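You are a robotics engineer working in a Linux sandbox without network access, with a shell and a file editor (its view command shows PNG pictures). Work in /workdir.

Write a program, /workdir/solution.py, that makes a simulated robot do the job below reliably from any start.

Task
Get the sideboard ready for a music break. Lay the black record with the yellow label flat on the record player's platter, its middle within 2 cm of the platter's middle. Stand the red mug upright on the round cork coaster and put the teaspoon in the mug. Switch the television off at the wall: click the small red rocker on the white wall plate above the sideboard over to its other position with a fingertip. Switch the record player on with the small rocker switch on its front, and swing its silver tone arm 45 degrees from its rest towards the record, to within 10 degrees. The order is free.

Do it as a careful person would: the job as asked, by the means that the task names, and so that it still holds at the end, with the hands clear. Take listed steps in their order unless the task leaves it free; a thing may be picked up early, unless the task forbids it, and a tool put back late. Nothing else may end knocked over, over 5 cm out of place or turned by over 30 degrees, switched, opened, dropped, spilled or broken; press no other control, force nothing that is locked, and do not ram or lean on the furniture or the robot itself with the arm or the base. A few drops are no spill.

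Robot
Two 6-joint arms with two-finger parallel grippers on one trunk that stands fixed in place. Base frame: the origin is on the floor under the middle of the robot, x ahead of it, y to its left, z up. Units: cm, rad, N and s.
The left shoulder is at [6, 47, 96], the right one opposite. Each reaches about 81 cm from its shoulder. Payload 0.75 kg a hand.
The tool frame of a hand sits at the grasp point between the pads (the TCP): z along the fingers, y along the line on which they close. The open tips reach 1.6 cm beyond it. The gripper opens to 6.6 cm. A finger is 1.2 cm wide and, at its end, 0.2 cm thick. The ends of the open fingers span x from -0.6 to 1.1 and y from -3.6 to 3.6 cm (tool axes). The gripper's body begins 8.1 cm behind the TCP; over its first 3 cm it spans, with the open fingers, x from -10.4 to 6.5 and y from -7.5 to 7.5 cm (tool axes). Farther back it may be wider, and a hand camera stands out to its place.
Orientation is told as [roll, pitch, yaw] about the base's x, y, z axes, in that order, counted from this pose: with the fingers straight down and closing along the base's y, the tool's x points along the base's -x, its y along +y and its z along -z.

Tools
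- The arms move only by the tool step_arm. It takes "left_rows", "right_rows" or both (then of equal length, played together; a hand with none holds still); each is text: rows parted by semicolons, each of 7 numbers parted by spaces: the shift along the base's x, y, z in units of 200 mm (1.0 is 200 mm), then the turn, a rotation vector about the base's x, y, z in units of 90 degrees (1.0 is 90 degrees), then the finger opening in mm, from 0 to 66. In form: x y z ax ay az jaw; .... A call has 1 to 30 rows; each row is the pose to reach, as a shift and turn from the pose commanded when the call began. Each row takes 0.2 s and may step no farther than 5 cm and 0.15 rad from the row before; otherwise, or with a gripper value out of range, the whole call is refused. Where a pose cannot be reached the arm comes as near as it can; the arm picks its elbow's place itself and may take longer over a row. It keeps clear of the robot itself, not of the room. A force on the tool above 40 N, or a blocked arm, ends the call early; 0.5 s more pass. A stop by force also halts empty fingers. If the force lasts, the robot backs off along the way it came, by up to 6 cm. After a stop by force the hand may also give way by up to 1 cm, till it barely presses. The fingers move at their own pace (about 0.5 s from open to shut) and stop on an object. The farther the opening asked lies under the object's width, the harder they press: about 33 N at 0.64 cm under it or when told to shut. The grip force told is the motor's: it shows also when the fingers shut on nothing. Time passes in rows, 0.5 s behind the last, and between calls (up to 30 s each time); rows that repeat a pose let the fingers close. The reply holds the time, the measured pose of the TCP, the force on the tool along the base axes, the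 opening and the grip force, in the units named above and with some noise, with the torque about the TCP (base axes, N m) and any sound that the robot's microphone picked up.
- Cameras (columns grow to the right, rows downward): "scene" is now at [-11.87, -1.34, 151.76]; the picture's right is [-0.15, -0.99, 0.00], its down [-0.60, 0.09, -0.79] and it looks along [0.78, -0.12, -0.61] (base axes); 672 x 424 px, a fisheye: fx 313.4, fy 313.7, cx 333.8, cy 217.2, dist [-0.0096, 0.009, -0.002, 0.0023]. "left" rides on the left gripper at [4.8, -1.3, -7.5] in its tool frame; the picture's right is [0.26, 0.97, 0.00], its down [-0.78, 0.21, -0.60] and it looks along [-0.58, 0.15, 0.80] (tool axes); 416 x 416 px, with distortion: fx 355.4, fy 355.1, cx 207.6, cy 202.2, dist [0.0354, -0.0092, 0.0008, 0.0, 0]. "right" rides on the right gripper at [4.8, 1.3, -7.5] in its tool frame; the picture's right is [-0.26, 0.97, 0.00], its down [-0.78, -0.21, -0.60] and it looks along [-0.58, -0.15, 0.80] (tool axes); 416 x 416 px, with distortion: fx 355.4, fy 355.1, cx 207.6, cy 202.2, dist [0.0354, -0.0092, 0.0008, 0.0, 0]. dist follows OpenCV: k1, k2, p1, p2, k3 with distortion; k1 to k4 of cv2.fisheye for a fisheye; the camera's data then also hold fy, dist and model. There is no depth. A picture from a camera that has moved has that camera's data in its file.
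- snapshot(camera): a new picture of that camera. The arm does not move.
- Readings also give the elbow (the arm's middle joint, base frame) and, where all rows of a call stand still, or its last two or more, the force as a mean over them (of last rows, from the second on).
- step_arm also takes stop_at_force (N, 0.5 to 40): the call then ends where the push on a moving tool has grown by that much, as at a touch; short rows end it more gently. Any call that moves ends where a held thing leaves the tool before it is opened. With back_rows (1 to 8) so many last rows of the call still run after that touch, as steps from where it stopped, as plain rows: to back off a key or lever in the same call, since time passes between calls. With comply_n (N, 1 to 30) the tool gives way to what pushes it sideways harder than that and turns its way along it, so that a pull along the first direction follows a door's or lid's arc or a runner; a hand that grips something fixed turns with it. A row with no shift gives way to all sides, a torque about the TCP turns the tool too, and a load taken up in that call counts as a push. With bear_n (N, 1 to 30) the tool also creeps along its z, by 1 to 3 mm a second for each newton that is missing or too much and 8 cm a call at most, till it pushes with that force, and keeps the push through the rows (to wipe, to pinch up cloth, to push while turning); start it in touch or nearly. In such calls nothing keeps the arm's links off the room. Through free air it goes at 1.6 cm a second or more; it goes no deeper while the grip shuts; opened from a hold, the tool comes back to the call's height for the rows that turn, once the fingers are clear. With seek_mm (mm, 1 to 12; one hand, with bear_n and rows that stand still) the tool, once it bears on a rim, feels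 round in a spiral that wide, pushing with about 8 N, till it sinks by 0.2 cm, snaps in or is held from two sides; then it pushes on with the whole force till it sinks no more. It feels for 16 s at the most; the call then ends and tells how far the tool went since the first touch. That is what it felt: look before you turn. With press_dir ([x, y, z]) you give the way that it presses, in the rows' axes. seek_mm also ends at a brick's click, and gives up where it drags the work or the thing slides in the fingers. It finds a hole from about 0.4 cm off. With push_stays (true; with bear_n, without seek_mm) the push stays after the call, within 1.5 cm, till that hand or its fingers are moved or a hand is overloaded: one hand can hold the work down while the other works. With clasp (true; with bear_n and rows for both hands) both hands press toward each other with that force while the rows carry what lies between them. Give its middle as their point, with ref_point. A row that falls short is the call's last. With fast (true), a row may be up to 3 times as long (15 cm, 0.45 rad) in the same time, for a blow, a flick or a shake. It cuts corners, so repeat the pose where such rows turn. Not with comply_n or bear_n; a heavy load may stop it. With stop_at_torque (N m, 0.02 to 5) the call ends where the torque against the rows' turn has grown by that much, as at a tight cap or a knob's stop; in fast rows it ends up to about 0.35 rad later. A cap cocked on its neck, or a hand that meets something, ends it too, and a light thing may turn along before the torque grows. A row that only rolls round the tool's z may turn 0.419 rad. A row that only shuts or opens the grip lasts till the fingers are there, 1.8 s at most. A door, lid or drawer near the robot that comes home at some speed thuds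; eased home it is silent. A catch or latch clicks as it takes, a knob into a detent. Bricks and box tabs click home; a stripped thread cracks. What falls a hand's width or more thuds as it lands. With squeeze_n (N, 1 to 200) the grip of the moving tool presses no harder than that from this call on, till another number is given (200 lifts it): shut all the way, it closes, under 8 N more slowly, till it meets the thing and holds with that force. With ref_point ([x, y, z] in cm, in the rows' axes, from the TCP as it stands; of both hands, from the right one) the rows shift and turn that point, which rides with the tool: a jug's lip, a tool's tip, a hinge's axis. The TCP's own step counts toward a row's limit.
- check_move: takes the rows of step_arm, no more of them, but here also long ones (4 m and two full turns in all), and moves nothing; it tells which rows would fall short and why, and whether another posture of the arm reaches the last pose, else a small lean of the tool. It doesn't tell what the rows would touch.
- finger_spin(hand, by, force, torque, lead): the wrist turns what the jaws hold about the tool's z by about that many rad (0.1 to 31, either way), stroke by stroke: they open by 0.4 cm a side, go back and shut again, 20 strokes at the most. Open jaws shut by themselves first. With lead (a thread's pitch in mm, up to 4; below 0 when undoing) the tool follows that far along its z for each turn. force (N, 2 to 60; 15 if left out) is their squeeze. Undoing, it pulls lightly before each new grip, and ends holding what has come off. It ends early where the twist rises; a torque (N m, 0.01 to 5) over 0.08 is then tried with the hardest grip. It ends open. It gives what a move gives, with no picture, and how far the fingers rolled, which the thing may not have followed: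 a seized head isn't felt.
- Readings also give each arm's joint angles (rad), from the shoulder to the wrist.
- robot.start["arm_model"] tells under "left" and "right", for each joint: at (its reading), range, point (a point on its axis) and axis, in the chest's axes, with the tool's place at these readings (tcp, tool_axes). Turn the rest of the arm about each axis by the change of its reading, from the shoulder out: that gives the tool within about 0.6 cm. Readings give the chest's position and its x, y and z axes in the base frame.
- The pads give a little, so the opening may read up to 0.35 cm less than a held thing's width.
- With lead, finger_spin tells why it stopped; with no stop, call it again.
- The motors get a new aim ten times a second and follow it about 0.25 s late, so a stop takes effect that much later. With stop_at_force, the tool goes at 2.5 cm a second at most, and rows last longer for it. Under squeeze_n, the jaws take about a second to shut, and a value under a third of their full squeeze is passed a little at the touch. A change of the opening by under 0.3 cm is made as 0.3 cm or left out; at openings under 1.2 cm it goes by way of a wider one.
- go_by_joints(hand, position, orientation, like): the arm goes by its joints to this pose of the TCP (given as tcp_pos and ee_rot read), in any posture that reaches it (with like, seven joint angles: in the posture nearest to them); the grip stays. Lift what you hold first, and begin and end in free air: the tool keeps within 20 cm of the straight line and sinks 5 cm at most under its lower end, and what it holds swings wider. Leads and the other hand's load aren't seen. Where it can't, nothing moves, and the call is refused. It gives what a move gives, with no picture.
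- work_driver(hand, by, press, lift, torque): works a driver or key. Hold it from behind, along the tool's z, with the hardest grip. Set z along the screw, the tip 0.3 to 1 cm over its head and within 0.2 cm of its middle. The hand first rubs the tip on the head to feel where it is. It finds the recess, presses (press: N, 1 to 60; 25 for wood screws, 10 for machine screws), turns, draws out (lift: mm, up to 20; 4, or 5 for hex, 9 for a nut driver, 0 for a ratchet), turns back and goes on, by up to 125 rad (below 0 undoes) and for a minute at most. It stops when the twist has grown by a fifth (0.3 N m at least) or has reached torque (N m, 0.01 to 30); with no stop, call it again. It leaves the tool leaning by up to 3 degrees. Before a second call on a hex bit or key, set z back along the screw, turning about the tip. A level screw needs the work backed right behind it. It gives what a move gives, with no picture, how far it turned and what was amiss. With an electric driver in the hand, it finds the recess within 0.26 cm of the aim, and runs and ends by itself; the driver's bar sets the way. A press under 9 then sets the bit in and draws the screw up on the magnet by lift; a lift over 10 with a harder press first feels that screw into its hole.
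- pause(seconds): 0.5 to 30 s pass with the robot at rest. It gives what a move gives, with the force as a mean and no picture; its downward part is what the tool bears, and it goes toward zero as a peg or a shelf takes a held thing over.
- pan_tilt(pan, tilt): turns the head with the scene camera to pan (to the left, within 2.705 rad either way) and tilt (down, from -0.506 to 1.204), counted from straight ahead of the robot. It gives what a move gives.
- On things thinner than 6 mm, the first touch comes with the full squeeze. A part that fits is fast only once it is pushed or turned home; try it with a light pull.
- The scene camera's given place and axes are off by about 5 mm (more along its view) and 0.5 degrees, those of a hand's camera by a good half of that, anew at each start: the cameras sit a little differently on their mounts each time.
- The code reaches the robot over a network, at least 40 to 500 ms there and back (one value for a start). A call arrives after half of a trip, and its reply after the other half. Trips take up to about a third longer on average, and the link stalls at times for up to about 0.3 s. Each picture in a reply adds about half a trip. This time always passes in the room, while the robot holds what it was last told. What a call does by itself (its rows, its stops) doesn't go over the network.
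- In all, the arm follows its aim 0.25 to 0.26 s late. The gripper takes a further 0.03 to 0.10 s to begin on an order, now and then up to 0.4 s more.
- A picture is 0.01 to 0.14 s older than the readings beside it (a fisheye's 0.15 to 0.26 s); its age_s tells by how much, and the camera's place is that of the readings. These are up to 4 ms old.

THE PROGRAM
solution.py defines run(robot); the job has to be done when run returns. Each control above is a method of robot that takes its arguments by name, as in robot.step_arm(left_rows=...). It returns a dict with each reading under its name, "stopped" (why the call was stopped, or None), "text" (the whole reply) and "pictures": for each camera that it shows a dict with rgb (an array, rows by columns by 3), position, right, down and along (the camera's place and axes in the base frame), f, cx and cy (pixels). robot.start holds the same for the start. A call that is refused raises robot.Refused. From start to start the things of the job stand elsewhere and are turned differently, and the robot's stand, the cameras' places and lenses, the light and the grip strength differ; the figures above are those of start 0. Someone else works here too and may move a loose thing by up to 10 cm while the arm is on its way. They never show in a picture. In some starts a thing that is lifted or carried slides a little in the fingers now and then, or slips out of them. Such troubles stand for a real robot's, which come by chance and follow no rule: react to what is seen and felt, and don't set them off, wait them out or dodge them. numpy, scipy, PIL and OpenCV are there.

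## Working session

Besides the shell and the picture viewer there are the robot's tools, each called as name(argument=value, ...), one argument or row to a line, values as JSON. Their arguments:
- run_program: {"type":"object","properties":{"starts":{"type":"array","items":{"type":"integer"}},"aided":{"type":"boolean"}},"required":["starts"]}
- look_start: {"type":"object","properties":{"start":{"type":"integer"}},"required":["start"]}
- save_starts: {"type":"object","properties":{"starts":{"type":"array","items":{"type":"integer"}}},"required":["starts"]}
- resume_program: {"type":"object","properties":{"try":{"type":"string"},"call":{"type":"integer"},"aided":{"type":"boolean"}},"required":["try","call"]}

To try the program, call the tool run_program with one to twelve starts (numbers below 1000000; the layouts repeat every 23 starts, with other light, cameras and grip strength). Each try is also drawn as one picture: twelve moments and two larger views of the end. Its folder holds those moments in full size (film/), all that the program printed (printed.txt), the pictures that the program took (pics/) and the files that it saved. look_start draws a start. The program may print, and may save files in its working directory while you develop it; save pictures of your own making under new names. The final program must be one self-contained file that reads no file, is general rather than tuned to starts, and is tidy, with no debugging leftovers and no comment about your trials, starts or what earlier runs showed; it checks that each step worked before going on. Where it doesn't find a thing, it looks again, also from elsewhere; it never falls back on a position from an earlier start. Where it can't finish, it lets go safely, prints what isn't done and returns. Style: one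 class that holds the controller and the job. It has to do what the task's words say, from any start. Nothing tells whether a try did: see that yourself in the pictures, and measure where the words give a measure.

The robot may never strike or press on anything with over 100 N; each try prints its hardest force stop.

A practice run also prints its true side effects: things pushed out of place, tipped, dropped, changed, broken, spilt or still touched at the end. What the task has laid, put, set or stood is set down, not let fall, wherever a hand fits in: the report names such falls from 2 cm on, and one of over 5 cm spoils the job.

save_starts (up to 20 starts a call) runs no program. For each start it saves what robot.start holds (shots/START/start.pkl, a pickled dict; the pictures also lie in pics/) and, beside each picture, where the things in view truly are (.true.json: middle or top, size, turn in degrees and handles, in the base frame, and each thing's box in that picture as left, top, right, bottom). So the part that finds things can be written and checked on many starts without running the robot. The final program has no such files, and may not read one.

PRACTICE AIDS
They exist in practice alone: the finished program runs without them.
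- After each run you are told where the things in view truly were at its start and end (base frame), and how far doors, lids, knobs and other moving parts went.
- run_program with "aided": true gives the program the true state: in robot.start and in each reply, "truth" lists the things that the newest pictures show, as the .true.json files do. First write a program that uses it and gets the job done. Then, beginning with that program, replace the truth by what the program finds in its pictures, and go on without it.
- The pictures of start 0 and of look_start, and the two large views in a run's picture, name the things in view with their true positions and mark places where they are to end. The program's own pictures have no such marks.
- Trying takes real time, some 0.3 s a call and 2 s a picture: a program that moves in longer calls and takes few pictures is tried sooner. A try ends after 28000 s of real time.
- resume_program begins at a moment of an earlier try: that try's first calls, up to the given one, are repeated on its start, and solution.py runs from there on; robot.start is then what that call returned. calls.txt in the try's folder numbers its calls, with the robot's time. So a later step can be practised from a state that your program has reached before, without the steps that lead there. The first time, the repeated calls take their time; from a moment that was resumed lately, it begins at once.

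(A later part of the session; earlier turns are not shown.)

```bash
cd /workdir/dev && wc -l a_head.py b_model.py c_move.py d_job.py tail_dev.py && cat a_head.py
```

```text
  461 a_head.py
  332 b_model.py
  277 c_move.py
  494 d_job.py
   70 tail_dev.py
 1634 total
"""Gets the sideboard ready for a music break.

The head camera finds the things. Outlines matched in every picture feed one Kalman filter
that holds the things' places and the errors of the arms and cameras. Each step is planned
with that model, looked at from close by, done and checked. Units: cm, rad, N.
"""
import itertools

import cv2
import numpy as np
from scipy import ndimage
from scipy.spatial import ConvexHull
from scipy.spatial.transform import Rotation

DEG = np.pi / 180
HANDS = ('right', 'left')
UP = np.array([0., 0., 1.])
BOARD = 69.0                    # height of the sideboard; the filter corrects the robot's stand


# ---------------------------------------------------------------- poses

def frame(shift=(0, 0, 0), turn=(0, 0, 0)):
    """The 4 x 4 pose with this shift and rotation vector."""
    pose = np.eye(4)
    pose[:3, :3] = cv2.Rodrigues(np.array(turn, float))[0]
    pose[:3, 3] = shift
    return pose


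def spin(axis, angle):
    """A turn about the x (0), y (1) or z (2) axis."""
    pose, i, j = np.eye(4), (axis + 1) % 3, (axis + 2) % 3
    pose[i, i] = pose[j, j] = np.cos(angle)
    pose[j, i], pose[i, j] = np.sin(angle), -np.sin(angle)
    return pose


def inverse(pose):
    out = np.eye(4)
    out[:3, :3] = pose[:3, :3].T
    out[:3, 3] = -out[:3, :3] @ pose[:3, 3]
    return out


def apply(pose, points):
    return np.asarray(points, float) @ pose[:3, :3].T + pose[:3, 3]


def turn_of(pose):
    return Rotation.from_matrix(pose[:3, :3]).as_rotvec()


def yaw_of(pose):
    return np.arctan2(pose[1, 0], pose[0, 0])


def lean_of(pose):
    return np.arccos(np.clip(pose[2, 2], -1, 1))


def wrap(angle):
    return (angle + np.pi) % (2 * np.pi) - np.pi


def unit(vectors):
    return vectors / (np.linalg.norm(vectors, axis=-1, keepdims=True) + 1e-12)


def raised(pose, height):
    return frame(height * UP) @ pose


def backed(pose, distance):
    return pose @ frame((0, 0, -distance))


def pointing(place, azimuth, tilt, roll=0.0):
    """A tool pose: fingers tilted from straight down toward the azimuth, then rolled."""
    return frame(place) @ spin(2, azimuth) @ spin(1, np.pi - tilt) @ spin(2, roll)


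def line(start, end, step=1.0):
    """Poses after start up to end, at most step cm and step times 3 degrees apart."""
    shift, turn = end[:3, 3] - start[:3, 3], turn_of(inverse(start) @ end)
    count = int(max(np.linalg.norm(shift), np.linalg.norm(turn) / (3 * DEG)) / step) + 1
    return [frame(shift * part) @ start @ frame(turn=turn * part)
            for part in np.arange(1, count + 1) / count]


# ---------------------------------------------------------------- the arms

SHOULDER = {'right': np.array([6., -47., 96.]), 'left': np.array([6., 47., 96.])}
JOINT_SIGN = {'right': np.ones(6), 'left': np.array([-1., 1, 1, -1, 1, -1])}
UPPER_ARM, FOREARM, WRIST_TO_TCP = np.array([5.955, 0., 30.]), 30.0, 20.0
JOINT_LOW = np.array([-3.054, -1.815, 0.035, -3.054, -1.833, -3.054])
JOINT_HIGH = np.array([3.054, 1.222, 3.107, 3.054, 2.199, 3.054])
PLAY = np.array([0.2] * 3 + [0.3 * DEG] * 3)        # of a tool, from pose to pose
BENT_ELBOW = 0.9                                    # with a straighter one, lifting the mug reads as an overload
WIDE = 6.6                                          # the jaws fully open
PARKED = {'right': np.array([-0.4, -0.6, 2.0, 0, 1.3, 0]), 'left': np.array([0.3, -0.6, 2.0, 0, 1.3, 0])}
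FLANGE = frame((WRIST_TO_TCP, 0, 0), (0, np.pi / 2, 0))


def links(hand, joints):
    """Poses of the elbow, the wrist and the tool."""
    elbow = frame(SHOULDER[hand]) @ spin(2, joints[0]) @ spin(1, joints[1]) @ frame(UPPER_ARM)
    wrist = elbow @ spin(1, joints[2] - np.pi / 2) @ frame((FOREARM, 0, 0))
    return elbow, wrist, wrist @ spin(0, joints[3]) @ spin(1, joints[4]) @ spin(0, joints[5]) @ FLANGE


def postures(hand, pose):
    """Joint angles that give this tool pose, with the wrist bent either way."""
    wrist = pose[:3, 3] - WRIST_TO_TCP * pose[:3, 2] - SHOULDER[hand]
    span, upper = np.linalg.norm(wrist), np.linalg.norm(UPPER_ARM)
    if not 5 < span < upper + FOREARM - 0.3:
        return []
    crank = np.arctan2(UPPER_ARM[0], UPPER_ARM[2])
    waist = np.arctan2(wrist[1], wrist[0])
    shoulder = (np.arccos(wrist[2] / span) - crank
                - np.arccos((upper ** 2 + span ** 2 - FOREARM ** 2) / (2 * upper * span)))
    elbow = np.pi + crank - np.arccos((upper ** 2 + FOREARM ** 2 - span ** 2) / (2 * upper * FOREARM))
    rest = (spin(2, waist) @ spin(1, shoulder + elbow - np.pi / 2)).T[:3, :3] @ pose[:3, :3] @ FLANGE[:3, :3].T
    return [np.array([waist, shoulder, elbow, np.arctan2(side * rest[1, 0], -side * rest[2, 0]),
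                      side * np.arccos(np.clip(rest[0, 0], -1, 1)),
                      np.arctan2(side * rest[0, 1], side * rest[0, 2])]) for side in (1, -1)]


def lags(hand, joints):
    """How far weight and friction keep the joints from their aim: after moving forward, and backward."""
    elbow, wrist, tool = ((link[:3, 3] - SHOULDER[hand]) @ spin(2, joints[0])[:3, 0] for link in links(hand, joints))
    levers = np.array([0, (wrist + tool) / 2, (wrist + tool) / 2 - elbow, 0, 0, 0]) / 100
    return np.array([(-0.18, -0.42, -0.35, -0.2, -0.2, -0.22) + levers * (0, 1.3, 0.7, 0, 0, 0),
                     (0.17, 0.1, 0.42, 0.22, 0.3, 0.25) + levers * (0, 5.1, 1.3, 0, 0, 0)]) * DEG


def comfort(joints):
    """1 for an easy posture, less near a joint's end, a straight wrist or a stretched elbow."""
    to_end = np.minimum(joints - JOINT_LOW, JOINT_HIGH - joints) / (0.3, 0.1, 0.3, 0.3, 0.25, 0.3)
    return min(1, *to_end, abs(joints[4]) / 0.5, (joints[2] - 0.2) / 0.85)


# ---------------------------------------------------------------- shapes

def ring(radius, z, x=0.0, y=0.0, count=40):
    angles = np.arange(count) * 2 * np.pi / count
    return np.c_[x + radius * np.cos(angles), y + radius * np.sin(angles), np.full(count, z)]


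def drum(radius, low, high, x=0.0, y=0.0):
    return np.vstack([ring(radius, low, x, y), ring(radius, high, x, y)])


def block(xs, ys, zs):
    return np.array(list(itertools.product(xs, ys, zs)), float)


def part(corners, cue=None, above=-np.inf):
    """A convex piece of a thing. Its outline is matched by the cue, above the given height."""
    planes = None
    if np.ptp(corners[:, 2]) > 0:
        planes = np.unique(ConvexHull(corners).equations.round(5), axis=0)
    return {'corners': corners, 'planes': planes, 'cue': cue, 'above': above}


def finger(side, opening, sections):
    """Corners of a finger's cross sections, in the tool frame."""
    return np.array([[x, side * (opening / 2 + y), z]
                     for z, back, front, thick in sections for x in (back, front) for y in (0, thick)])


def hand_points(opening):
    """Points on a gripper's surface, in the tool frame."""
    sections = np.vstack([FINGER, (FINGER[1:] + FINGER[:-1]) / 2])
    return np.vstack([GRIPPER_BODY, finger(1, opening, sections), finger(-1, opening, sections)])


def hull_points(name, pose):
    """Some corners of a thing at this pose."""
    return apply(pose, np.vstack([piece['corners'][::1 + len(piece['corners']) // 30] for piece in SHAPES[name]]))


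def gap(obstacles, points):
    """The least distance from the points to the solids; below zero inside one."""
    planes, firsts = obstacles
    return np.maximum.reduceat(points @ planes[:, :3].T + planes[:, 3], firsts, axis=1).min()


def spots(inside, reach=18.0):
    """The cells of a thing's own plan that lie inside a shape."""
    x, y = np.meshgrid(*[np.arange(-reach, reach + 0.01, CELL / 2)] * 2)
    return np.c_[x.ravel(), y.ravel()][inside(x, y).ravel()]


def disc(outer, inner=0.0):
    return spots(lambda x, y: (np.hypot(x, y) <= outer) & (np.hypot(x, y) >= inner))


def oblong(half_x, half_y):
    return spots(lambda x, y: (abs(x) <= half_x) & (abs(y) <= half_y))


# A finger's cross sections: z, least x, greatest x, thickness.
FINGER = np.array([[1.6, -0.49, 0.48, 0.24], [0.0, -0.7, 0.87, 0.7], [-2.0, -0.96, 1.37, 1.27],
                   [-3.7, -1.9, 2.0, 2.1], [-5.4, -3.2, 3.2, 3.5], [-8.1, -3.3, 3.3, 3.8]])
GRIPPER_BODY = np.vstack([block((-3, 3), np.linspace(-7.5, 7.5, 7), (-8.1, -11)),
                          block((4.5, 6.5), (-2.5, 2.5), (-7.3, -10)),
                          block((-6.5, -10.4), (-2.4, 2.4), (-10, -14.5)),
                          *[ring(3.6, z, count=8) for z in (-13, -16.5, -20, -23)]])

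# Each thing has its origin under its middle; rockers and the tone arm have theirs at the pivot.
RECORD_RADIUS, MUG_RADIUS, MUG_HEIGHT, COASTER_HEIGHT, SPOON_END = 8.6, 4.0, 9.0, 0.6, 6.5
PLATTER = np.array([0., 4., 7.4])                   # the middle of its top, on the player
TONE_PIVOT, TONE_PIN = np.array([8.5, -12., 8.]), np.array([-15.5, 0., 2.3])
PLAYER_ROCKER, ROCKER_THROW = np.array([-13.4, -12., 3.4]), 12 * DEG
ROCKER = block((-0.45, 0.27), (-0.73, 0.73), (-1.3, 1.3))
SHAPES = {
    'player': [part(block((-13, 13), (-17, 17), (0, 5.85)), 'dark', 5.0)],
    'platter': [part(drum(7.0, -1.55, -0.05)), part(ring(6.76, 0), 'dark')],
    'tone arm': [part(block((-16.9, 2.9), (-0.75, 0.75), (0, 1.3))),
                 part(block((-1.6, 1.6), (-1.6, 1.6), (-2.2, 1.3))),
                 part(drum(0.45, 1.3, 3.3, TONE_PIN[0]))],
    'record': [part(drum(RECORD_RADIUS, 0, 0.2), 'black'), part(ring(4.0, 0.22), 'yellow')],
    'jar': [part(drum(4.2, -9, -0.1))],
    'mug': [part(np.vstack([ring(3.4, 0), drum(MUG_RADIUS, 0.9, MUG_HEIGHT)]), 'red', 0.8),
            part(ring(3.65, MUG_HEIGHT - 0.1), 'not red'),
            part(block((4, 7.3), (-0.7, 0.7), (2, 7.8)))],
    'coaster': [part(drum(4.7, 0, COASTER_HEIGHT - 0.35)), part(ring(4.78, 0.3), 'seam')],
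    'spoon': [part(np.vstack([block([-SPOON_END], (-0.65, 0.65), (0, 0.25)),
                              block([2.8], (-0.27, 0.27), (0, 0.25))]), 'metal'),
              part(np.vstack([ring(1, 0.6) * (1.85, 1.25, 1), [[0, 0, 0]]]) + (4.7, 0, 0), 'metal')],
    'radio': [part(block((-7, 6), (-13.5, 13.5), (0, 14.5))), part(block((0, 5.5), (-13, 0), (14, 35)))],
    'wall plate': [part(block((0.3, 3), (-4.3, 4.3), (-4.3, 4.3))),
                   part(block((-0.7, 9), (-150, 150), (-60, -6))),       # plugs and cables
                   part(block((0.5, 9), (-150, 150), (-6, 60))),
                   part(block((-7, 9), (-150, 150), (11.5, 99)))],       # television
    'wall rocker': [part(ROCKER, 'red')],
    'player rocker': [part(ROCKER, 'white')],
    'room': [part(block((25, 150), (-150, 150), (0, BOARD))),
             part(block((-60, 18), (-70, 70), (0, 84))),                 # the robot's own trunk
             part(block((-60, 2), (-25, 25), (0, 170))),
             *[part(block((-60, 150), (76 * side, 150 * side), (0, 170))) for side in (1, -1)]]}
SHAPES.update(dict.fromkeys(HANDS, [part(finger(side, WIDE, FINGER[:3]), 'dark', -1.2) for side in (1, -1)]))
LANDMARKS = ('player', 'platter', 'player rocker', 'wall rocker', 'record')

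# Colour weights under which a part is brighter than what lies around it.
CUES = {'dark': (-0.3, -0.5, -0.2), 'seam': (-0.3, -0.5, -0.2), 'yellow': (0.6, 0.6, -0.6),
        'black': (-1, 0, 0.6), 'white': (0, 0.3, 0.7), 'red': (1, -1.55, 0), 'not red': (-1.3, 1.5, 0),
        'metal': (-1, 0, 1)}

# Seen from above: the yaws to try, and patches of (colour, height, cells, share that is enough).
CELL = 0.5
PLAN = np.stack(np.meshgrid(np.arange(22, 95, CELL), np.arange(-100, 70, CELL), indexing='ij'), -1)
PATTERNS = {
    'player': (np.arange(-24, 25, 3), [('brown', 5.8, oblong(13, 17), 1), ('brown', 0.5, oblong(13, 17), 1)]),
    'radio': (np.arange(-30, 31, 6), [('green', 14, oblong(5.5, 13), 1), ('pale', 1, oblong(5.5, 13), 1)]),
    'record': ([0], [('yellow', 0.2, disc(3.8), 1), ('black', 0.2, disc(8.2, 4.4), 0.8)]),
    'mug': ([0], [('white', 9, disc(3.5), 1), ('covered', 1, disc(3.9), 1), ('red', 3, disc(6), 0.1)]),
    'coaster': ([0], [('cork', 0.5, disc(4.6), 1), ('wood', 0.5, disc(6.3, 5), 0.7)]),
    'spoon': (np.arange(0, 360, 7.5), [
        ('metal', 0.3, spots(lambda x, y: (abs(x + 1.9) < 4.6) & (abs(y) < 0.3)), 1),
        ('metal', 0.5, spots(lambda x, y: np.hypot((x - 4.7) / 1.8, y / 1.2) < 1), 1),
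        ('bare', 0, spots(lambda x, y: (abs(x + 2.3) < 4.4) & (abs(y - 1.6) < 0.4)), 0.9),
        ('bare', 0, spots(lambda x, y: (abs(x + 2.3) < 4.4) & (abs(y + 1.6) < 0.4)), 0.9),
        ('bare', 0, spots(lambda x, y: (abs(np.hypot(x - 4.7, y) - 2.9) < 0.3) & (x > 4)), 0.8)])}


# ---------------------------------------------------------------- how things are taken and set down

TIP = 1.6                       # from the grasp point to the fingertips
RECORD_BITE = 2.0               # how far the fingertips reach in over the record's rim
MUG_FLOOR = 0.7
TOP_OF = {'coaster': COASTER_HEIGHT, 'platter': 0.0, 'free spot': 0.0}
HANDLE_LINE = np.array([[r, 0, z] for r, z in ((4.9, 7.3), (5.4, 7.3), (5.9, 7.1), (6.4, 6.6), (6.7, 5.8), (6.7, 4.5))])
SPOON_IN_MUG = np.linspace((3.85, 0, MUG_HEIGHT + 0.2), (4.7, 0, MUG_HEIGHT + 2), 9)      # its handle, from the rim on
TONE_GOAL = 45 * DEG
ALL_ROUND = [(0, 0)] + list(itertools.product(range(-120, 121, 30), (15, 30, 45)))     # azimuth, tilt
ASIDE = list(itertools.product((-55, -45, 45, 55), (45, 60, 75, 90)))
ABOVE = [sight for sight in ALL_ROUND if sight[1] <= 15]
GOES_TO = {'record': 'platter', 'mug': 'coaster', 'spoon': 'mug'}
JAWS_TO_TAKE = {'record': 4.0, 'mug': 3.6, 'spoon': 3.2}
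JAWS_TO_LEAVE = {'record': 3.0, 'mug': 3.4, 'spoon': 2.6}
LIFT = {'record': 4.5, 'mug': 3.0, 'spoon': 3.0}
LEADS = {'mug': np.eye(4), 'spoon': frame((SPOON_END, 0, 0.4))}       # the point that is kept low in carrying
HELD_WIDTH = {'record': (-1, 0.6), 'mug': (0.15, 1.9), 'spoon': (0.25, 1.6)}


def grasps(name):
    """Ways to take a thing, as (liking, tool poses from a look to the grip), in its own frame."""
    if name == 'record':
        for azimuth, pitch, roll in itertools.product(np.arange(-90, 91, 10) * DEG, (3, 7, 12), (90, -90)):
            grip = pointing((RECORD_BITE - TIP - RECORD_RADIUS, 0, 0.3 + 0.08 * pitch), 0, (90 - pitch) * DEG, roll * DEG)
            yield -0.08 * pitch, [spin(2, azimuth) @ frame(shift) @ grip for shift in ((-6, 0, 3), (-3.7, 0, 0), (0, 0, 0))]
    elif name == 'mug':
        for around, side, tilt in itertools.product(np.arange(45, 316, 15) * DEG, (1, -1), (10, 22, 34, 46)):
            depth = 3.0 - 0.024 * tilt
            for roll in (0, np.pi):
                wall = pointing((MUG_RADIUS - 0.35, 0, MUG_HEIGHT - depth / 2), side * 90 * DEG, tilt * DEG, roll)
                grip = spin(2, around) @ backed(wall, TIP - 0.4 * depth / np.cos(tilt * DEG))
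                yield -(tilt / 40) ** 2, [raised(backed(grip, 4), 3), raised(backed(grip, 1), depth), grip]
    else:
        for inward, tilt, roll in itertools.product((2.4, 4, 6, 8), np.arange(-48, 49, 12) * DEG, (0, np.pi)):
            grip = backed(pointing((inward - SPOON_END, 0, 0.5 * abs(np.sin(tilt)) - 0.1), 0, tilt, roll), TIP)
            yield -abs(tilt) - 0.6 * inward, [raised(backed(grip, 4), 1), raised(grip, 1.5), grip]


def in_hand(name, grip):
    """A thing's pose in the tool frame, once the fingers have shut at this pose in its own frame."""
    if name == 'record':
        side = np.sign(grip[2, 1]) * 90 * DEG
        grip = pointing((*grip[:2, 3], 0.1), np.arctan2(grip[1, 2], grip[0, 2]), 90 * DEG, side)
    return inverse(grip)


def placings(name, held, support):
    """Ways to set a thing down, as (liking, tool poses from above to the end), in its support's frame.

    The record lands far side first and lies down flat between the giving fingers. It stays
    as far short of the platter's middle as the fingers' room and the arm's reach demand.
    """
    grip = inverse(held)
    if support == 'platter':
        from_rim = frame((RECORD_RADIUS, 0, 0)) @ spin(2, -np.arctan2(grip[1, 2], grip[0, 2])) @ grip
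        for short, azimuth, pitch in itertools.product((0.6, 2.2, 3.8), np.arange(-45, 51, 5) * DEG, (26, 32, 38)):
            middle = -short * spin(2, 0.7 * azimuth)[:3, 0]
            rim = frame(middle) @ spin(2, azimuth) @ frame((-RECORD_RADIUS, 0, 0))
            yield -0.03 * pitch - 0.3 * short, [raised(rim, height) @ spin(1, angle * DEG) @ from_rim
                                                for height, angle in ((8.5, 12), (5.5, 17), (0.95, pitch))]
    elif support == 'mug':
        for azimuth, slope in itertools.product(np.arange(0, 360, 15) * DEG, np.array([62, 72, 84, 96, 108]) * DEG):
            bowl = spin(2, azimuth) @ frame((4.2 * np.cos(slope), 0, MUG_FLOOR + 0.3)) @ spin(1, slope)
            yield -4 * (abs(np.cos(slope)) - 0.25) ** 2 - 0.3 * (slope < 70 * DEG), [
                raised(bowl, height) @ inverse(LEADS[name]) @ grip for height in (11.5, 5, 0)]
    else:
        for yaw in (np.arange(0, 360, 15) if support == 'coaster' else np.array([0, 10, -10])) * DEG:
            yield 0, [frame((0, 0, TOP_OF[support] + height)) @ spin(2, yaw) @ grip for height in (2.6, 1.2, -0.2)]


def track(start, via, goal, haste):
    """Poses from start by way of a place to goal. They keep start's level and rise just short of the goal.

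    They turn evenly all the way, or haste times as fast.
    """
    first, last = start[:3, 3], goal[:3, 3]
    rise, back = max(last[2] - first[2], 0), unit((via - last) * (1, 1, 0))
    corners = np.array([first, (*via[:2], first[2]), last + rise * (0.9 * back - UP), last + 0.7 * rise * back])
    walked = np.r_[0, np.cumsum(np.linalg.norm(np.diff(corners, axis=0), axis=1) + 1e-6)]
    begin, end = (np.arctan2((-pose[0, 1], -pose[2, 0]), pose[[1, 2], [1, 2]]) for pose in (start, goal))
    poses = []
    for at in np.union1d(walked, np.linspace(0, walked[-1], 10 + 3 * haste))[1:]:
        yaw, pitch = begin + wrap(end - begin) * min(haste * at / walked[-1], 1)
        poses.append(frame([np.interp(at, walked, axis) for axis in corners.T]) @ spin(2, yaw) @ spin(1, pitch))
    return poses + [goal]


# ---------------------------------------------------------------- pictures

def project(picture, points):
    """Pixels of points given in the camera's own frame."""
    k = picture['dist']
    x, y, z = np.moveaxis(points, -1, 0)
    if picture['model'] == 'fisheye':
        off = np.hypot(x, y) + 1e-12
        angle = np.arctan2(off, z)
        scale = angle * np.polyval([k[3], k[2], k[1], k[0], 1], angle ** 2) / off
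        u, v = x * scale, y * scale
    else:
        x, y = x / np.maximum(z, 1e-3), y / np.maximum(z, 1e-3)
        off = np.minimum(x * x + y * y, 2.0)
        scale = np.polyval([k[4], k[1], k[0], 1], off)
        u = x * scale + 2 * k[2] * x * y + k[3] * (off + 2 * x * x)
        v = y * scale + 2 * k[3] * x * y + k[2] * (off + 2 * y * y)
    return np.stack([picture['cx'] + picture['f'] * u, picture['cy'] + picture['fy'] * v], -1)


def ray_of(picture, pixel):
    """The direction, in the camera's own frame, that shows at this pixel."""
    ray = UP.copy()
    for _ in range(30):
        ray[:2] += (pixel - project(picture, ray)) / picture['f']
    return unit(ray)


def camera_of(picture):
    """The camera's pose as the robot reads it."""
    pose = frame(picture['position'])
    pose[:3, :3] = Rotation.from_matrix(np.array([picture[k] for k in ('right', 'down', 'along')]).T).as_matrix()
    return pose


def sample(image, pixels, outside=0.0):
    return ndimage.map_coordinates(image, [pixels[..., 1], pixels[..., 0]], order=1, cval=outside)


def colour_classes(rgb):
    """How much each pixel looks like each material, measured against the sideboard's wood."""
    red, green, blue = np.moveaxis(rgb, -1, 0)
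    traits = [rgb.mean(-1), (red - green) / (red + green + 10), (green - blue) / (green + blue + 10),
              (green - blue) / np.maximum(red - blue, 5)]
    oak = (traits[0] > 40) & (abs(traits[1] - 0.2) < 0.07) & (abs(traits[2] - 0.37) < 0.13)
    usual = [np.median(t[oak]) for t in traits] if oak.sum() > 500 else [70, 0.2, 0.36, 0.5]
    light, redness, yellowness, hue = traits[0] / usual[0], *[t - u for t, u in zip(traits[1:], usual[1:])]
    bare = (light > 0.45) & (abs(redness) < 0.07) & (abs(yellowness) < 0.11)
    cork = bare * np.clip(-hue / 0.045, 0, 1)
    pale = (light > 0.75) & (redness < -0.08) & (yellowness < -0.17)
    leaf = pale & (redness < -0.205) & (yellowness > -0.3)
    ruby = (redness > 0.12) & (light > 0.15) & (hue < -0.3)
    classes = {'bare': bare, 'wood': bare - cork, 'cork': cork, 'pale': pale, 'green': leaf,
               'white': pale & ~leaf, 'red': ruby, 'covered': ~bare, 'black': light < 0.35,
               'brown': (light < 0.55) & (redness > -0.03),
               'yellow': (yellowness > 0.13) & (light > 0.9), 'metal': np.clip(-yellowness / 0.16 - 0.15, 0, 1) * (redness < 0.03)}
    return {name: image.astype(np.float32) for name, image in classes.items()}


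def outline(corners, eye, spacing):
    """Points along a convex part's silhouette and its direction there; spacing is an angle."""
    rays = corners - eye
    axis = unit(unit(rays).mean(0))
    across = unit(np.cross(axis, np.eye(3)[np.argmin(abs(axis))]))
    if (rays @ axis).min() < 0.5:
        return np.zeros((0, 3)), np.zeros((0, 3))
    flat = np.c_[rays @ across, rays @ np.cross(axis, across)] / (rays @ axis)[:, None]
    order = cv2.convexHull(flat.astype(np.float32), returnPoints=False).ravel()
    loop = np.r_[order, order[0]]
    walked = np.r_[0, np.cumsum(np.linalg.norm(np.diff(flat[loop], axis=0), axis=1))]
    count = int(np.clip(walked[-1] / spacing, 20, 70))
    at = np.interp((np.arange(count) + 0.5) * walked[-1] / count, walked, np.arange(len(loop)))
    first, along = corners[loop[at.astype(int)]], np.diff(corners[loop], axis=0)[at.astype(int)]
    return first + along * (at % 1)[:, None], unit(along)


def hidden_by(planes, points, eye, margin):
    """Which points a convex solid, grown by the margin, hides from the eye."""
    start = points @ planes[:, :3].T + planes[:, 3] - margin
    slope = (eye - points) @ planes[:, :3].T + 1e-9
    enter = np.where(slope < 0, -start / slope, -np.inf).max(1)
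    leave = np.where(slope > 0, -start / slope, np.inf).min(1)
    return (enter < leave) & (enter > 0) & (enter < 1)


def edge_offsets(view, cues, pixels, normals, window):
    """How far along each normal the best edge lies, and whether there is one."""
    steps = np.arange(-window - 3, window + 3.01, 0.5)
    spread = np.stack([-normals[:, 1], normals[:, 0]], 1)[:, None] * np.array([-1.2, 0, 1.2])[:, None]
    lines = pixels[:, None, None] + spread[:, :, None] + steps[:, None] * normals[:, None, None]
    strength = np.zeros((len(pixels), len(steps) - 12))
    for cue in set(cues):
        value = sample(view['cues'][cue], lines[cues == cue]).mean(1)
        if cue == 'seam':
            strength[cues == cue] = 1.5 * (value[:, 6:-6] - np.maximum(value[:, :-12], value[:, 12:]))
        else:
            strength[cues == cue] = value[:, 4:-8] - value[:, 8:-4]
    steps = steps[6:-6]
    strength *= sample(view['free'], lines[:, 1, 6:-6]) > 0.99
    best = np.argmax(strength * np.exp(-0.5 * (steps / window) ** 2), 1)
    rows, inner = np.arange(len(best)), np.clip(best, 1, len(steps) - 2)
    before, peak, after = (strength[rows, inner + k] for k in (-1, 0, 1))
    offset = steps[inner] + np.clip(0.25 * (before - after) / (before - 2 * peak + after - 1e-9), -0.5, 0.5)
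    return offset, (best == inner) & (peak > 0.07) & (before > 0) & (after > 0)
```

```bash
cd /workdir/dev && cat c_move.py
```

```text
    # ------------------------------------------------------------ planning

    def tool_at(self, hand, joints):
        """True poses of the wrist's root and the tool at these joint readings."""
        base, play = self.arm_base(hand, self.errors), self.errors[self.slots[hand + ' play']]
        elbow, wrist, tool = links(hand, joints + self.errors[self.slots[hand + ' joints']])
        return base @ elbow, base @ wrist, base @ tool @ frame(play[:3], play[3:])

    def joints_for(self, hand, pose, near=None):
        """The joint readings that give a true tool pose: all of them, or the one nearest to near."""
        play = self.errors[self.slots[hand + ' play']]
        pose = inverse(self.arm_base(hand, self.errors)) @ pose @ inverse(frame(play[:3], play[3:]))
        found = [wrap(joints - self.errors[self.slots[hand + ' joints']]) for joints in postures(hand, pose)]
        found = [joints for joints in found if (joints > JOINT_LOW).all() and (joints < JOINT_HIGH).all()]
        if near is None:
            return found
        return min(found, key=lambda joints: abs(joints - near).sum(), default=None)

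    def obstacles(self, without=()):
        """All planes of the standing solids, and the row at which each solid begins."""
        carried = [name for name, (parent, _) in self.nodes.items() if parent in HANDS]
        planes = [planes for _, planes in self.solids([*without, *carried])]
        return np.vstack(planes), np.cumsum([0] + [len(p) for p in planes[:-1]])

    def load_pose(self, hand):
        """The pose of what a hand carries, in its tool frame."""
        return inverse(self.pose(hand)) @ self.pose(self.held[hand])

    def clearance(self, hand, joints, obstacles, body):
        """How far the forearm and the points that ride on the tool keep from the obstacles."""
        elbow, wrist, tool = self.tool_at(hand, joints)
        forearm = np.linspace(elbow[:3, 3], wrist[:3, 3], 6)[1:]
        return min(gap(obstacles, apply(tool, body)), gap(obstacles, forearm) - 4.5)

    def rate(self, hand, stroke, obstacles, body, least=0.5, easy=0.4, start=None):
        """Rates a straight stroke through some poses, from any posture or from start: (score, joints along it).

        None if it leaves less room than least or less comfort than easy.
        """
        best = None
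        for joints in self.joints_for(hand, stroke[0]) if start is None else [start]:
            path = [joints]
            for pose in stroke[1:]:
                joints = self.joints_for(hand, pose, joints)
                if joints is None or abs(joints - path[-1]).max() > 0.9 or joints[4] * path[-1][4] < 0:
                    break
                path.append(joints)
            else:
                score = min(map(comfort, path)) - 0.05 * abs(path[0][[3, 5]]).sum()
                if min(map(comfort, path)) > easy and (best is None or score > best[0]):
                    best = score, path
        if best is None:
            return None
        spare = 2.5
        for joints in best[1]:
            spare = min(spare, self.clearance(hand, joints, obstacles, body) - least)
            if spare < 0:
                return None
        return best[0] + spare / 2, best[1]

    def way_is_clear(self, hand, start, goal, obstacles, body, margin):
        """Whether the arm may go straight by its joints; near the ends it may be as close as they are."""
        path = np.linspace(start, goal, int(abs(goal - start) @ [16, 16, 12, 4, 6, 4]) + 3)
        tools = np.array([self.tool_at(hand, joints)[2] for joints in path])
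        if self.held[hand] in ('mug', 'record'):
            if (tools[:, 2, :3] @ self.load_pose(hand)[:3, 2]).min() < np.cos(42 * DEG):
                return False
        room = np.array([self.clearance(hand, joints, obstacles, body) for joints in path])
        needed = [room[end] - 0.5 + 0.1 * np.linalg.norm(tools[:, :3, 3] - tools[end, :3, 3], axis=1) for end in (0, -1)]
        return (room >= np.minimum(margin, np.minimum(*needed))).all()

    def routes(self, hand, goal, margin):
        """Clear ways to a posture, as lists of postures, the short ones first."""
        start, obstacles = self.joints[hand], self.obstacles()
        body = hand_points(self.opening[hand])
        if self.held[hand]:
            body = np.vstack([body, hull_points(self.held[hand], self.load_pose(hand))])
        stops = [start, goal]
        for end, (rise, inward) in itertools.product((start, goal), ((6, 0), (12, 5), (20, 12), (8, 14))):
            pose = self.tool_at(hand, end)[2]
            pose[:3, 3] += rise * UP + inward * unit((SHOULDER[hand] - pose[:3, 3]) * (1, 1, 0))
            stops.append(self.joints_for(hand, pose, end))
        stops += [(a + b) / 2 - (0, 0.15, 0, 0, 0, 0) for a, b in zip(stops[2:6], stops[6:]) if a is not None and b is not None]
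        for share, rise in itertools.product((0.25, 0.5, 0.75), (2, 8)):
            between = line(raised(self.pose(hand), rise), raised(self.tool_at(hand, goal)[2], rise))
            stops += self.joints_for(hand, between[int(share * len(between))])
        stops = stops[:2] + [q for q in stops[2:] + [PARKED[hand]]
                             if q is not None and self.clearance(hand, q, obstacles, body) > margin]
        ways = [(0, *middle, 1) for count in range(4) for middle in itertools.permutations(range(2, len(stops)), count)]
        cost = np.array([[0.6 + np.linalg.norm((a - b) * (2, 2, 2, 1, 1, 1)) for b in stops] for a in stops])
        if self.held[hand]:                     # a load is carried low
            cost += 0.1 * np.maximum([links(hand, q)[2][2, 3] - self.place(hand)[2] for q in stops], 0)
        clear = {}
        for way in sorted(ways, key=lambda way: cost[way[:-1], way[1:]].sum()):
            legs = list(zip(way, way[1:]))
            if all(clear.get(leg, True) for leg in legs):
                for a, b in legs:
                    if (a, b) not in clear:
                        clear[a, b] = self.way_is_clear(hand, stops[a], stops[b], obstacles, body, margin)
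                if all(clear[leg] for leg in legs):
                    yield [stops[k] for k in way[1:]]

    def low_way(self, hand, name, held, start, stroke, margin):
        """Tool poses that lead a load low over the sideboard, from a posture to just short of a stroke; or None."""
        if name not in LEADS:
            return None
        lead, obstacles = held @ LEADS[name], self.obstacles([name])
        body = np.vstack([hand_points(1.0), hull_points(name, held)])
        first, last = self.tool_at(hand, start)[2] @ lead, stroke[0] @ lead
        ends, ways = np.array([first[:3, 3], last[:3, 3]]), []
        for haste, via in itertools.product((1, 3), ends.mean(0) + block(*[np.arange(-12, 13, 4)] * 2, [0])):
            inward = via[0] - ends[:, 0].min()
            detour = np.linalg.norm((ends - via)[:, :2], axis=1).sum() - np.linalg.norm(np.diff(ends[:, :2], axis=0))
            if inward >= 0 and detour < 12:
                poses = [pose @ inverse(lead) for pose in track(first, via, last, haste)]
                rated = self.rate(hand, poses, obstacles, body, 0.8 * margin, 0.4 * margin, start)
                if rated and self.rate(hand, stroke, obstacles, body, -np.inf, 0.4 * margin, rated[1][-1]):
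                    ways.append((rated[0] + 0.04 * min(inward, 8) - 0.03 * detour - 0.1 * haste, poses[:-1]))
        return max(ways, key=lambda way: way[0])[1] if ways else None

    def viewpoints(self, hand, target, distance, sights, owner, least=4.0):
        """Rated postures from which a hand's camera sees a point above the fingertips.

        sights are the (azimuth, tilt) pairs along which it may look.
        """
        obstacles, body = self.obstacles(), hand_points(WIDE)
        to_tool = inverse(self.nodes[hand + ' camera'][1] @ spin(0, 11 * DEG))
        found = []
        for azimuth, tilt in sights:
            camera = backed(pointing(target, azimuth * DEG, tilt * DEG), distance)
            if self.visible(np.array([target]), camera[:3, 3], owner, 1.5)[0]:
                for roll in np.arange(0, 360, 30) * DEG:
                    rated = self.rate(hand, [camera @ spin(2, roll) @ to_tool], obstacles, body, least)
                    found += [(rated[0] - 0.004 * tilt, rated[1][0])] if rated else []
        return found

    # ------------------------------------------------------------ moving

    def command(self, call, **arguments):
        reply = getattr(self.robot, call)(**arguments)
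        self.take_readings(reply)
        return reply

    def step(self, hand, rows, **options):
        text = '; '.join(' '.join(f'{value:.5f}' for value in (*row, 10 * self.jaws[hand])) for row in rows)
        return self.command('step_arm', **{hand + '_rows': text}, **options)

    def aim_for(self, hand, joints, heading):
        """The command that brings the joints to these angles when they come this way."""
        forward, backward = lags(hand, joints) + self.extra_lags[hand]
        return joints - (forward + backward + heading * (forward - backward)) / 2

    def note_motion(self, hand, aim, heading, free, may_stop=False):
        """Keeps a move's aim, which a stop sets to where the arm is. In free air the rest of the lag is learnt."""
        stopped = self.reply['stopped']
        if stopped:
            aim, heading = self.aim_for(hand, self.joints[hand], 0), np.zeros(6)
        elif free:
            left_over = self.aim_for(hand, self.joints[hand], heading) - aim
            shares = np.array([1 + heading, 1 - heading]) / 2
            self.extra_lags[hand] = np.clip(self.extra_lags[hand] + shares * left_over, -DEG, DEG)
        self.aim[hand], self.heading[hand] = aim, heading
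        if stopped and not may_stop:
            raise RuntimeError(f'the {hand} arm was {stopped}')

    def go_by_joints(self, hand, goal):
        """One straight leg in joint space, halved where the tool would swing far off the line or it is refused."""
        start = self.joints[hand]
        track = np.array([links(hand, joints)[2][:3, 3] for joints in np.linspace(start, goal, 13)])
        if (np.linalg.norm(track - np.linspace(track[0], track[-1], 13), axis=1).max() < 15
                and track[:, 2].min() > min(track[[0, -1], 2]) - 3.5):
            heading = np.clip(self.heading[hand] + (goal - start) / (0.1 * DEG), -1, 1)
            self.extra_lags[hand] = np.zeros((2, 6))
            aim = np.clip(self.aim_for(hand, goal, heading), JOINT_LOW, JOINT_HIGH)
            pose = links(hand, aim)[2] @ spin(1, np.pi)
            try:
                self.command('go_by_joints', hand=hand, position=pose[:3, 3].tolist(),
                             orientation=Rotation.from_matrix(pose[:3, :3]).as_euler('xyz').tolist(),
                             like=np.insert(aim * JOINT_SIGN[hand], 2, 0).tolist())
                return self.note_motion(hand, aim, heading, free=True)
            except self.robot.Refused:
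                if abs(goal - start).max() < 0.5:
                    raise
        self.go_by_joints(hand, (start + goal) / 2)
        self.go_by_joints(hand, goal)

    def travel(self, hand, goal):
        """Takes an arm through free air to a posture."""
        for _ in range(4):
            if abs(goal - self.joints[hand]).max() < 2 * DEG:
                return
            for route in (route for margin in (3.0, 1.5) for route in itertools.islice(self.routes(hand, goal, margin), 5)):
                before = self.joints[hand]
                try:
                    for posture in route:
                        self.go_by_joints(hand, posture)
                    return
                except self.robot.Refused:
                    if abs(before - self.joints[hand]).max() > DEG:
                        break
            else:
                break
        raise RuntimeError(f'the {hand} arm finds no clear way')

    def glide(self, hand, *goals, step=1.0, touch=False):
        """Moves a tool along straight lines through true poses; returns how far short of the last it ends.

        With touch it may end against something.
        """
        poses = [self.pose(hand)]
        for goal in goals:
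            poses += line(poses[-1], goal, step)
        joints, heading, aims = self.joints[hand], self.heading[hand], [links(hand, self.aim[hand])[2]]
        for pose in poses[1:]:
            wanted = self.joints_for(hand, pose, joints)
            if wanted is None or abs(wanted - joints).max() > 0.8:
                raise RuntimeError(f'the {hand} arm cannot follow its line')
            joints, heading = wanted, np.clip(heading + (wanted - joints) / (0.1 * DEG), -1, 1)
            aim = self.aim_for(hand, joints, heading)
            aims += line(aims[-1], links(hand, aim)[2], 2.5)
        for first in range(0, len(aims) - 1, 30):
            rows = [[*(pose[:3, 3] - aims[first][:3, 3]) / 20, *turn_of(pose @ inverse(aims[first])) / (90 * DEG)]
                    for pose in aims[first + 1:first + 31]]
            if self.step(hand, rows)['stopped']:
                break
        self.note_motion(hand, aim, heading, free=not touch)
        return np.linalg.norm(self.place(hand) - goals[-1][:3, 3])

    def bring(self, hand, options):
        """Takes a load to the first it can of some (tool poses, posture at their start), and returns these poses.

        It goes low where it can, so that a slip does no harm.
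        """
        for stroke, _ in options:
            way = self.low_way(hand, self.held[hand], self.load_pose(hand), self.joints[hand], stroke, margin=0.4)
            if way:
                self.settle(hand, *way)
                return stroke
        self.travel(hand, options[0][1])
        return options[0][0]

    def press(self, hand, direction, distance, force):
        """Moves a tool's aim slowly on along a direction, till the push has grown by the force."""
        shifts = np.linspace(0, distance, 31)[1:, None] * direction
        self.step(hand, np.c_[shifts / 20, np.zeros((30, 3))], stop_at_force=force)
        aim = min(postures(hand, frame(shifts[-1]) @ links(hand, self.aim[hand])[2]),
                  key=lambda joints: abs(joints - self.aim[hand]).sum(), default=self.aim[hand])
        self.note_motion(hand, aim, self.heading[hand], free=False, may_stop=True)

    def settle(self, hand, *goals, within=0.25):
        """Glides to a pose in free air and corrects what friction and sag leave over."""
        short = self.glide(hand, *goals)
        for slack in (1, 1.5):
            if short > within * slack:
                short = self.glide(hand, goals[-1])

    def set_jaws(self, hand, opening, squeeze=200):
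        """Opens or shuts the fingers; where a stop halts them, the hand has given way and they go on."""
        for _ in range(3 * (opening != self.jaws[hand])):
            self.jaws[hand] = opening
            if not self.step(hand, np.zeros((1, 6)), squeeze_n=squeeze)['stopped']:
                break
            self.note_motion(hand, self.aim[hand], self.heading[hand], free=False, may_stop=True)

    def withdraw(self, hand):
        """Draws a hand away from its work: upward if it points down, else level and backward at first."""
        tool = self.pose(hand)
        if tool[2, 2] < -np.cos(47 * DEG):
            self.glide(hand, raised(tool, 3), raised(backed(tool, 3), 5))
        else:
            back = frame(-4 * unit(tool[:3, 2] * (1, 1, 0))) @ raised(tool, 0.2)
            self.glide(hand, back, raised(backed(back, 2), 4))
        self.set_jaws(hand, WIDE)

    def park(self, hand):
        self.travel(hand, PARKED[hand])
```

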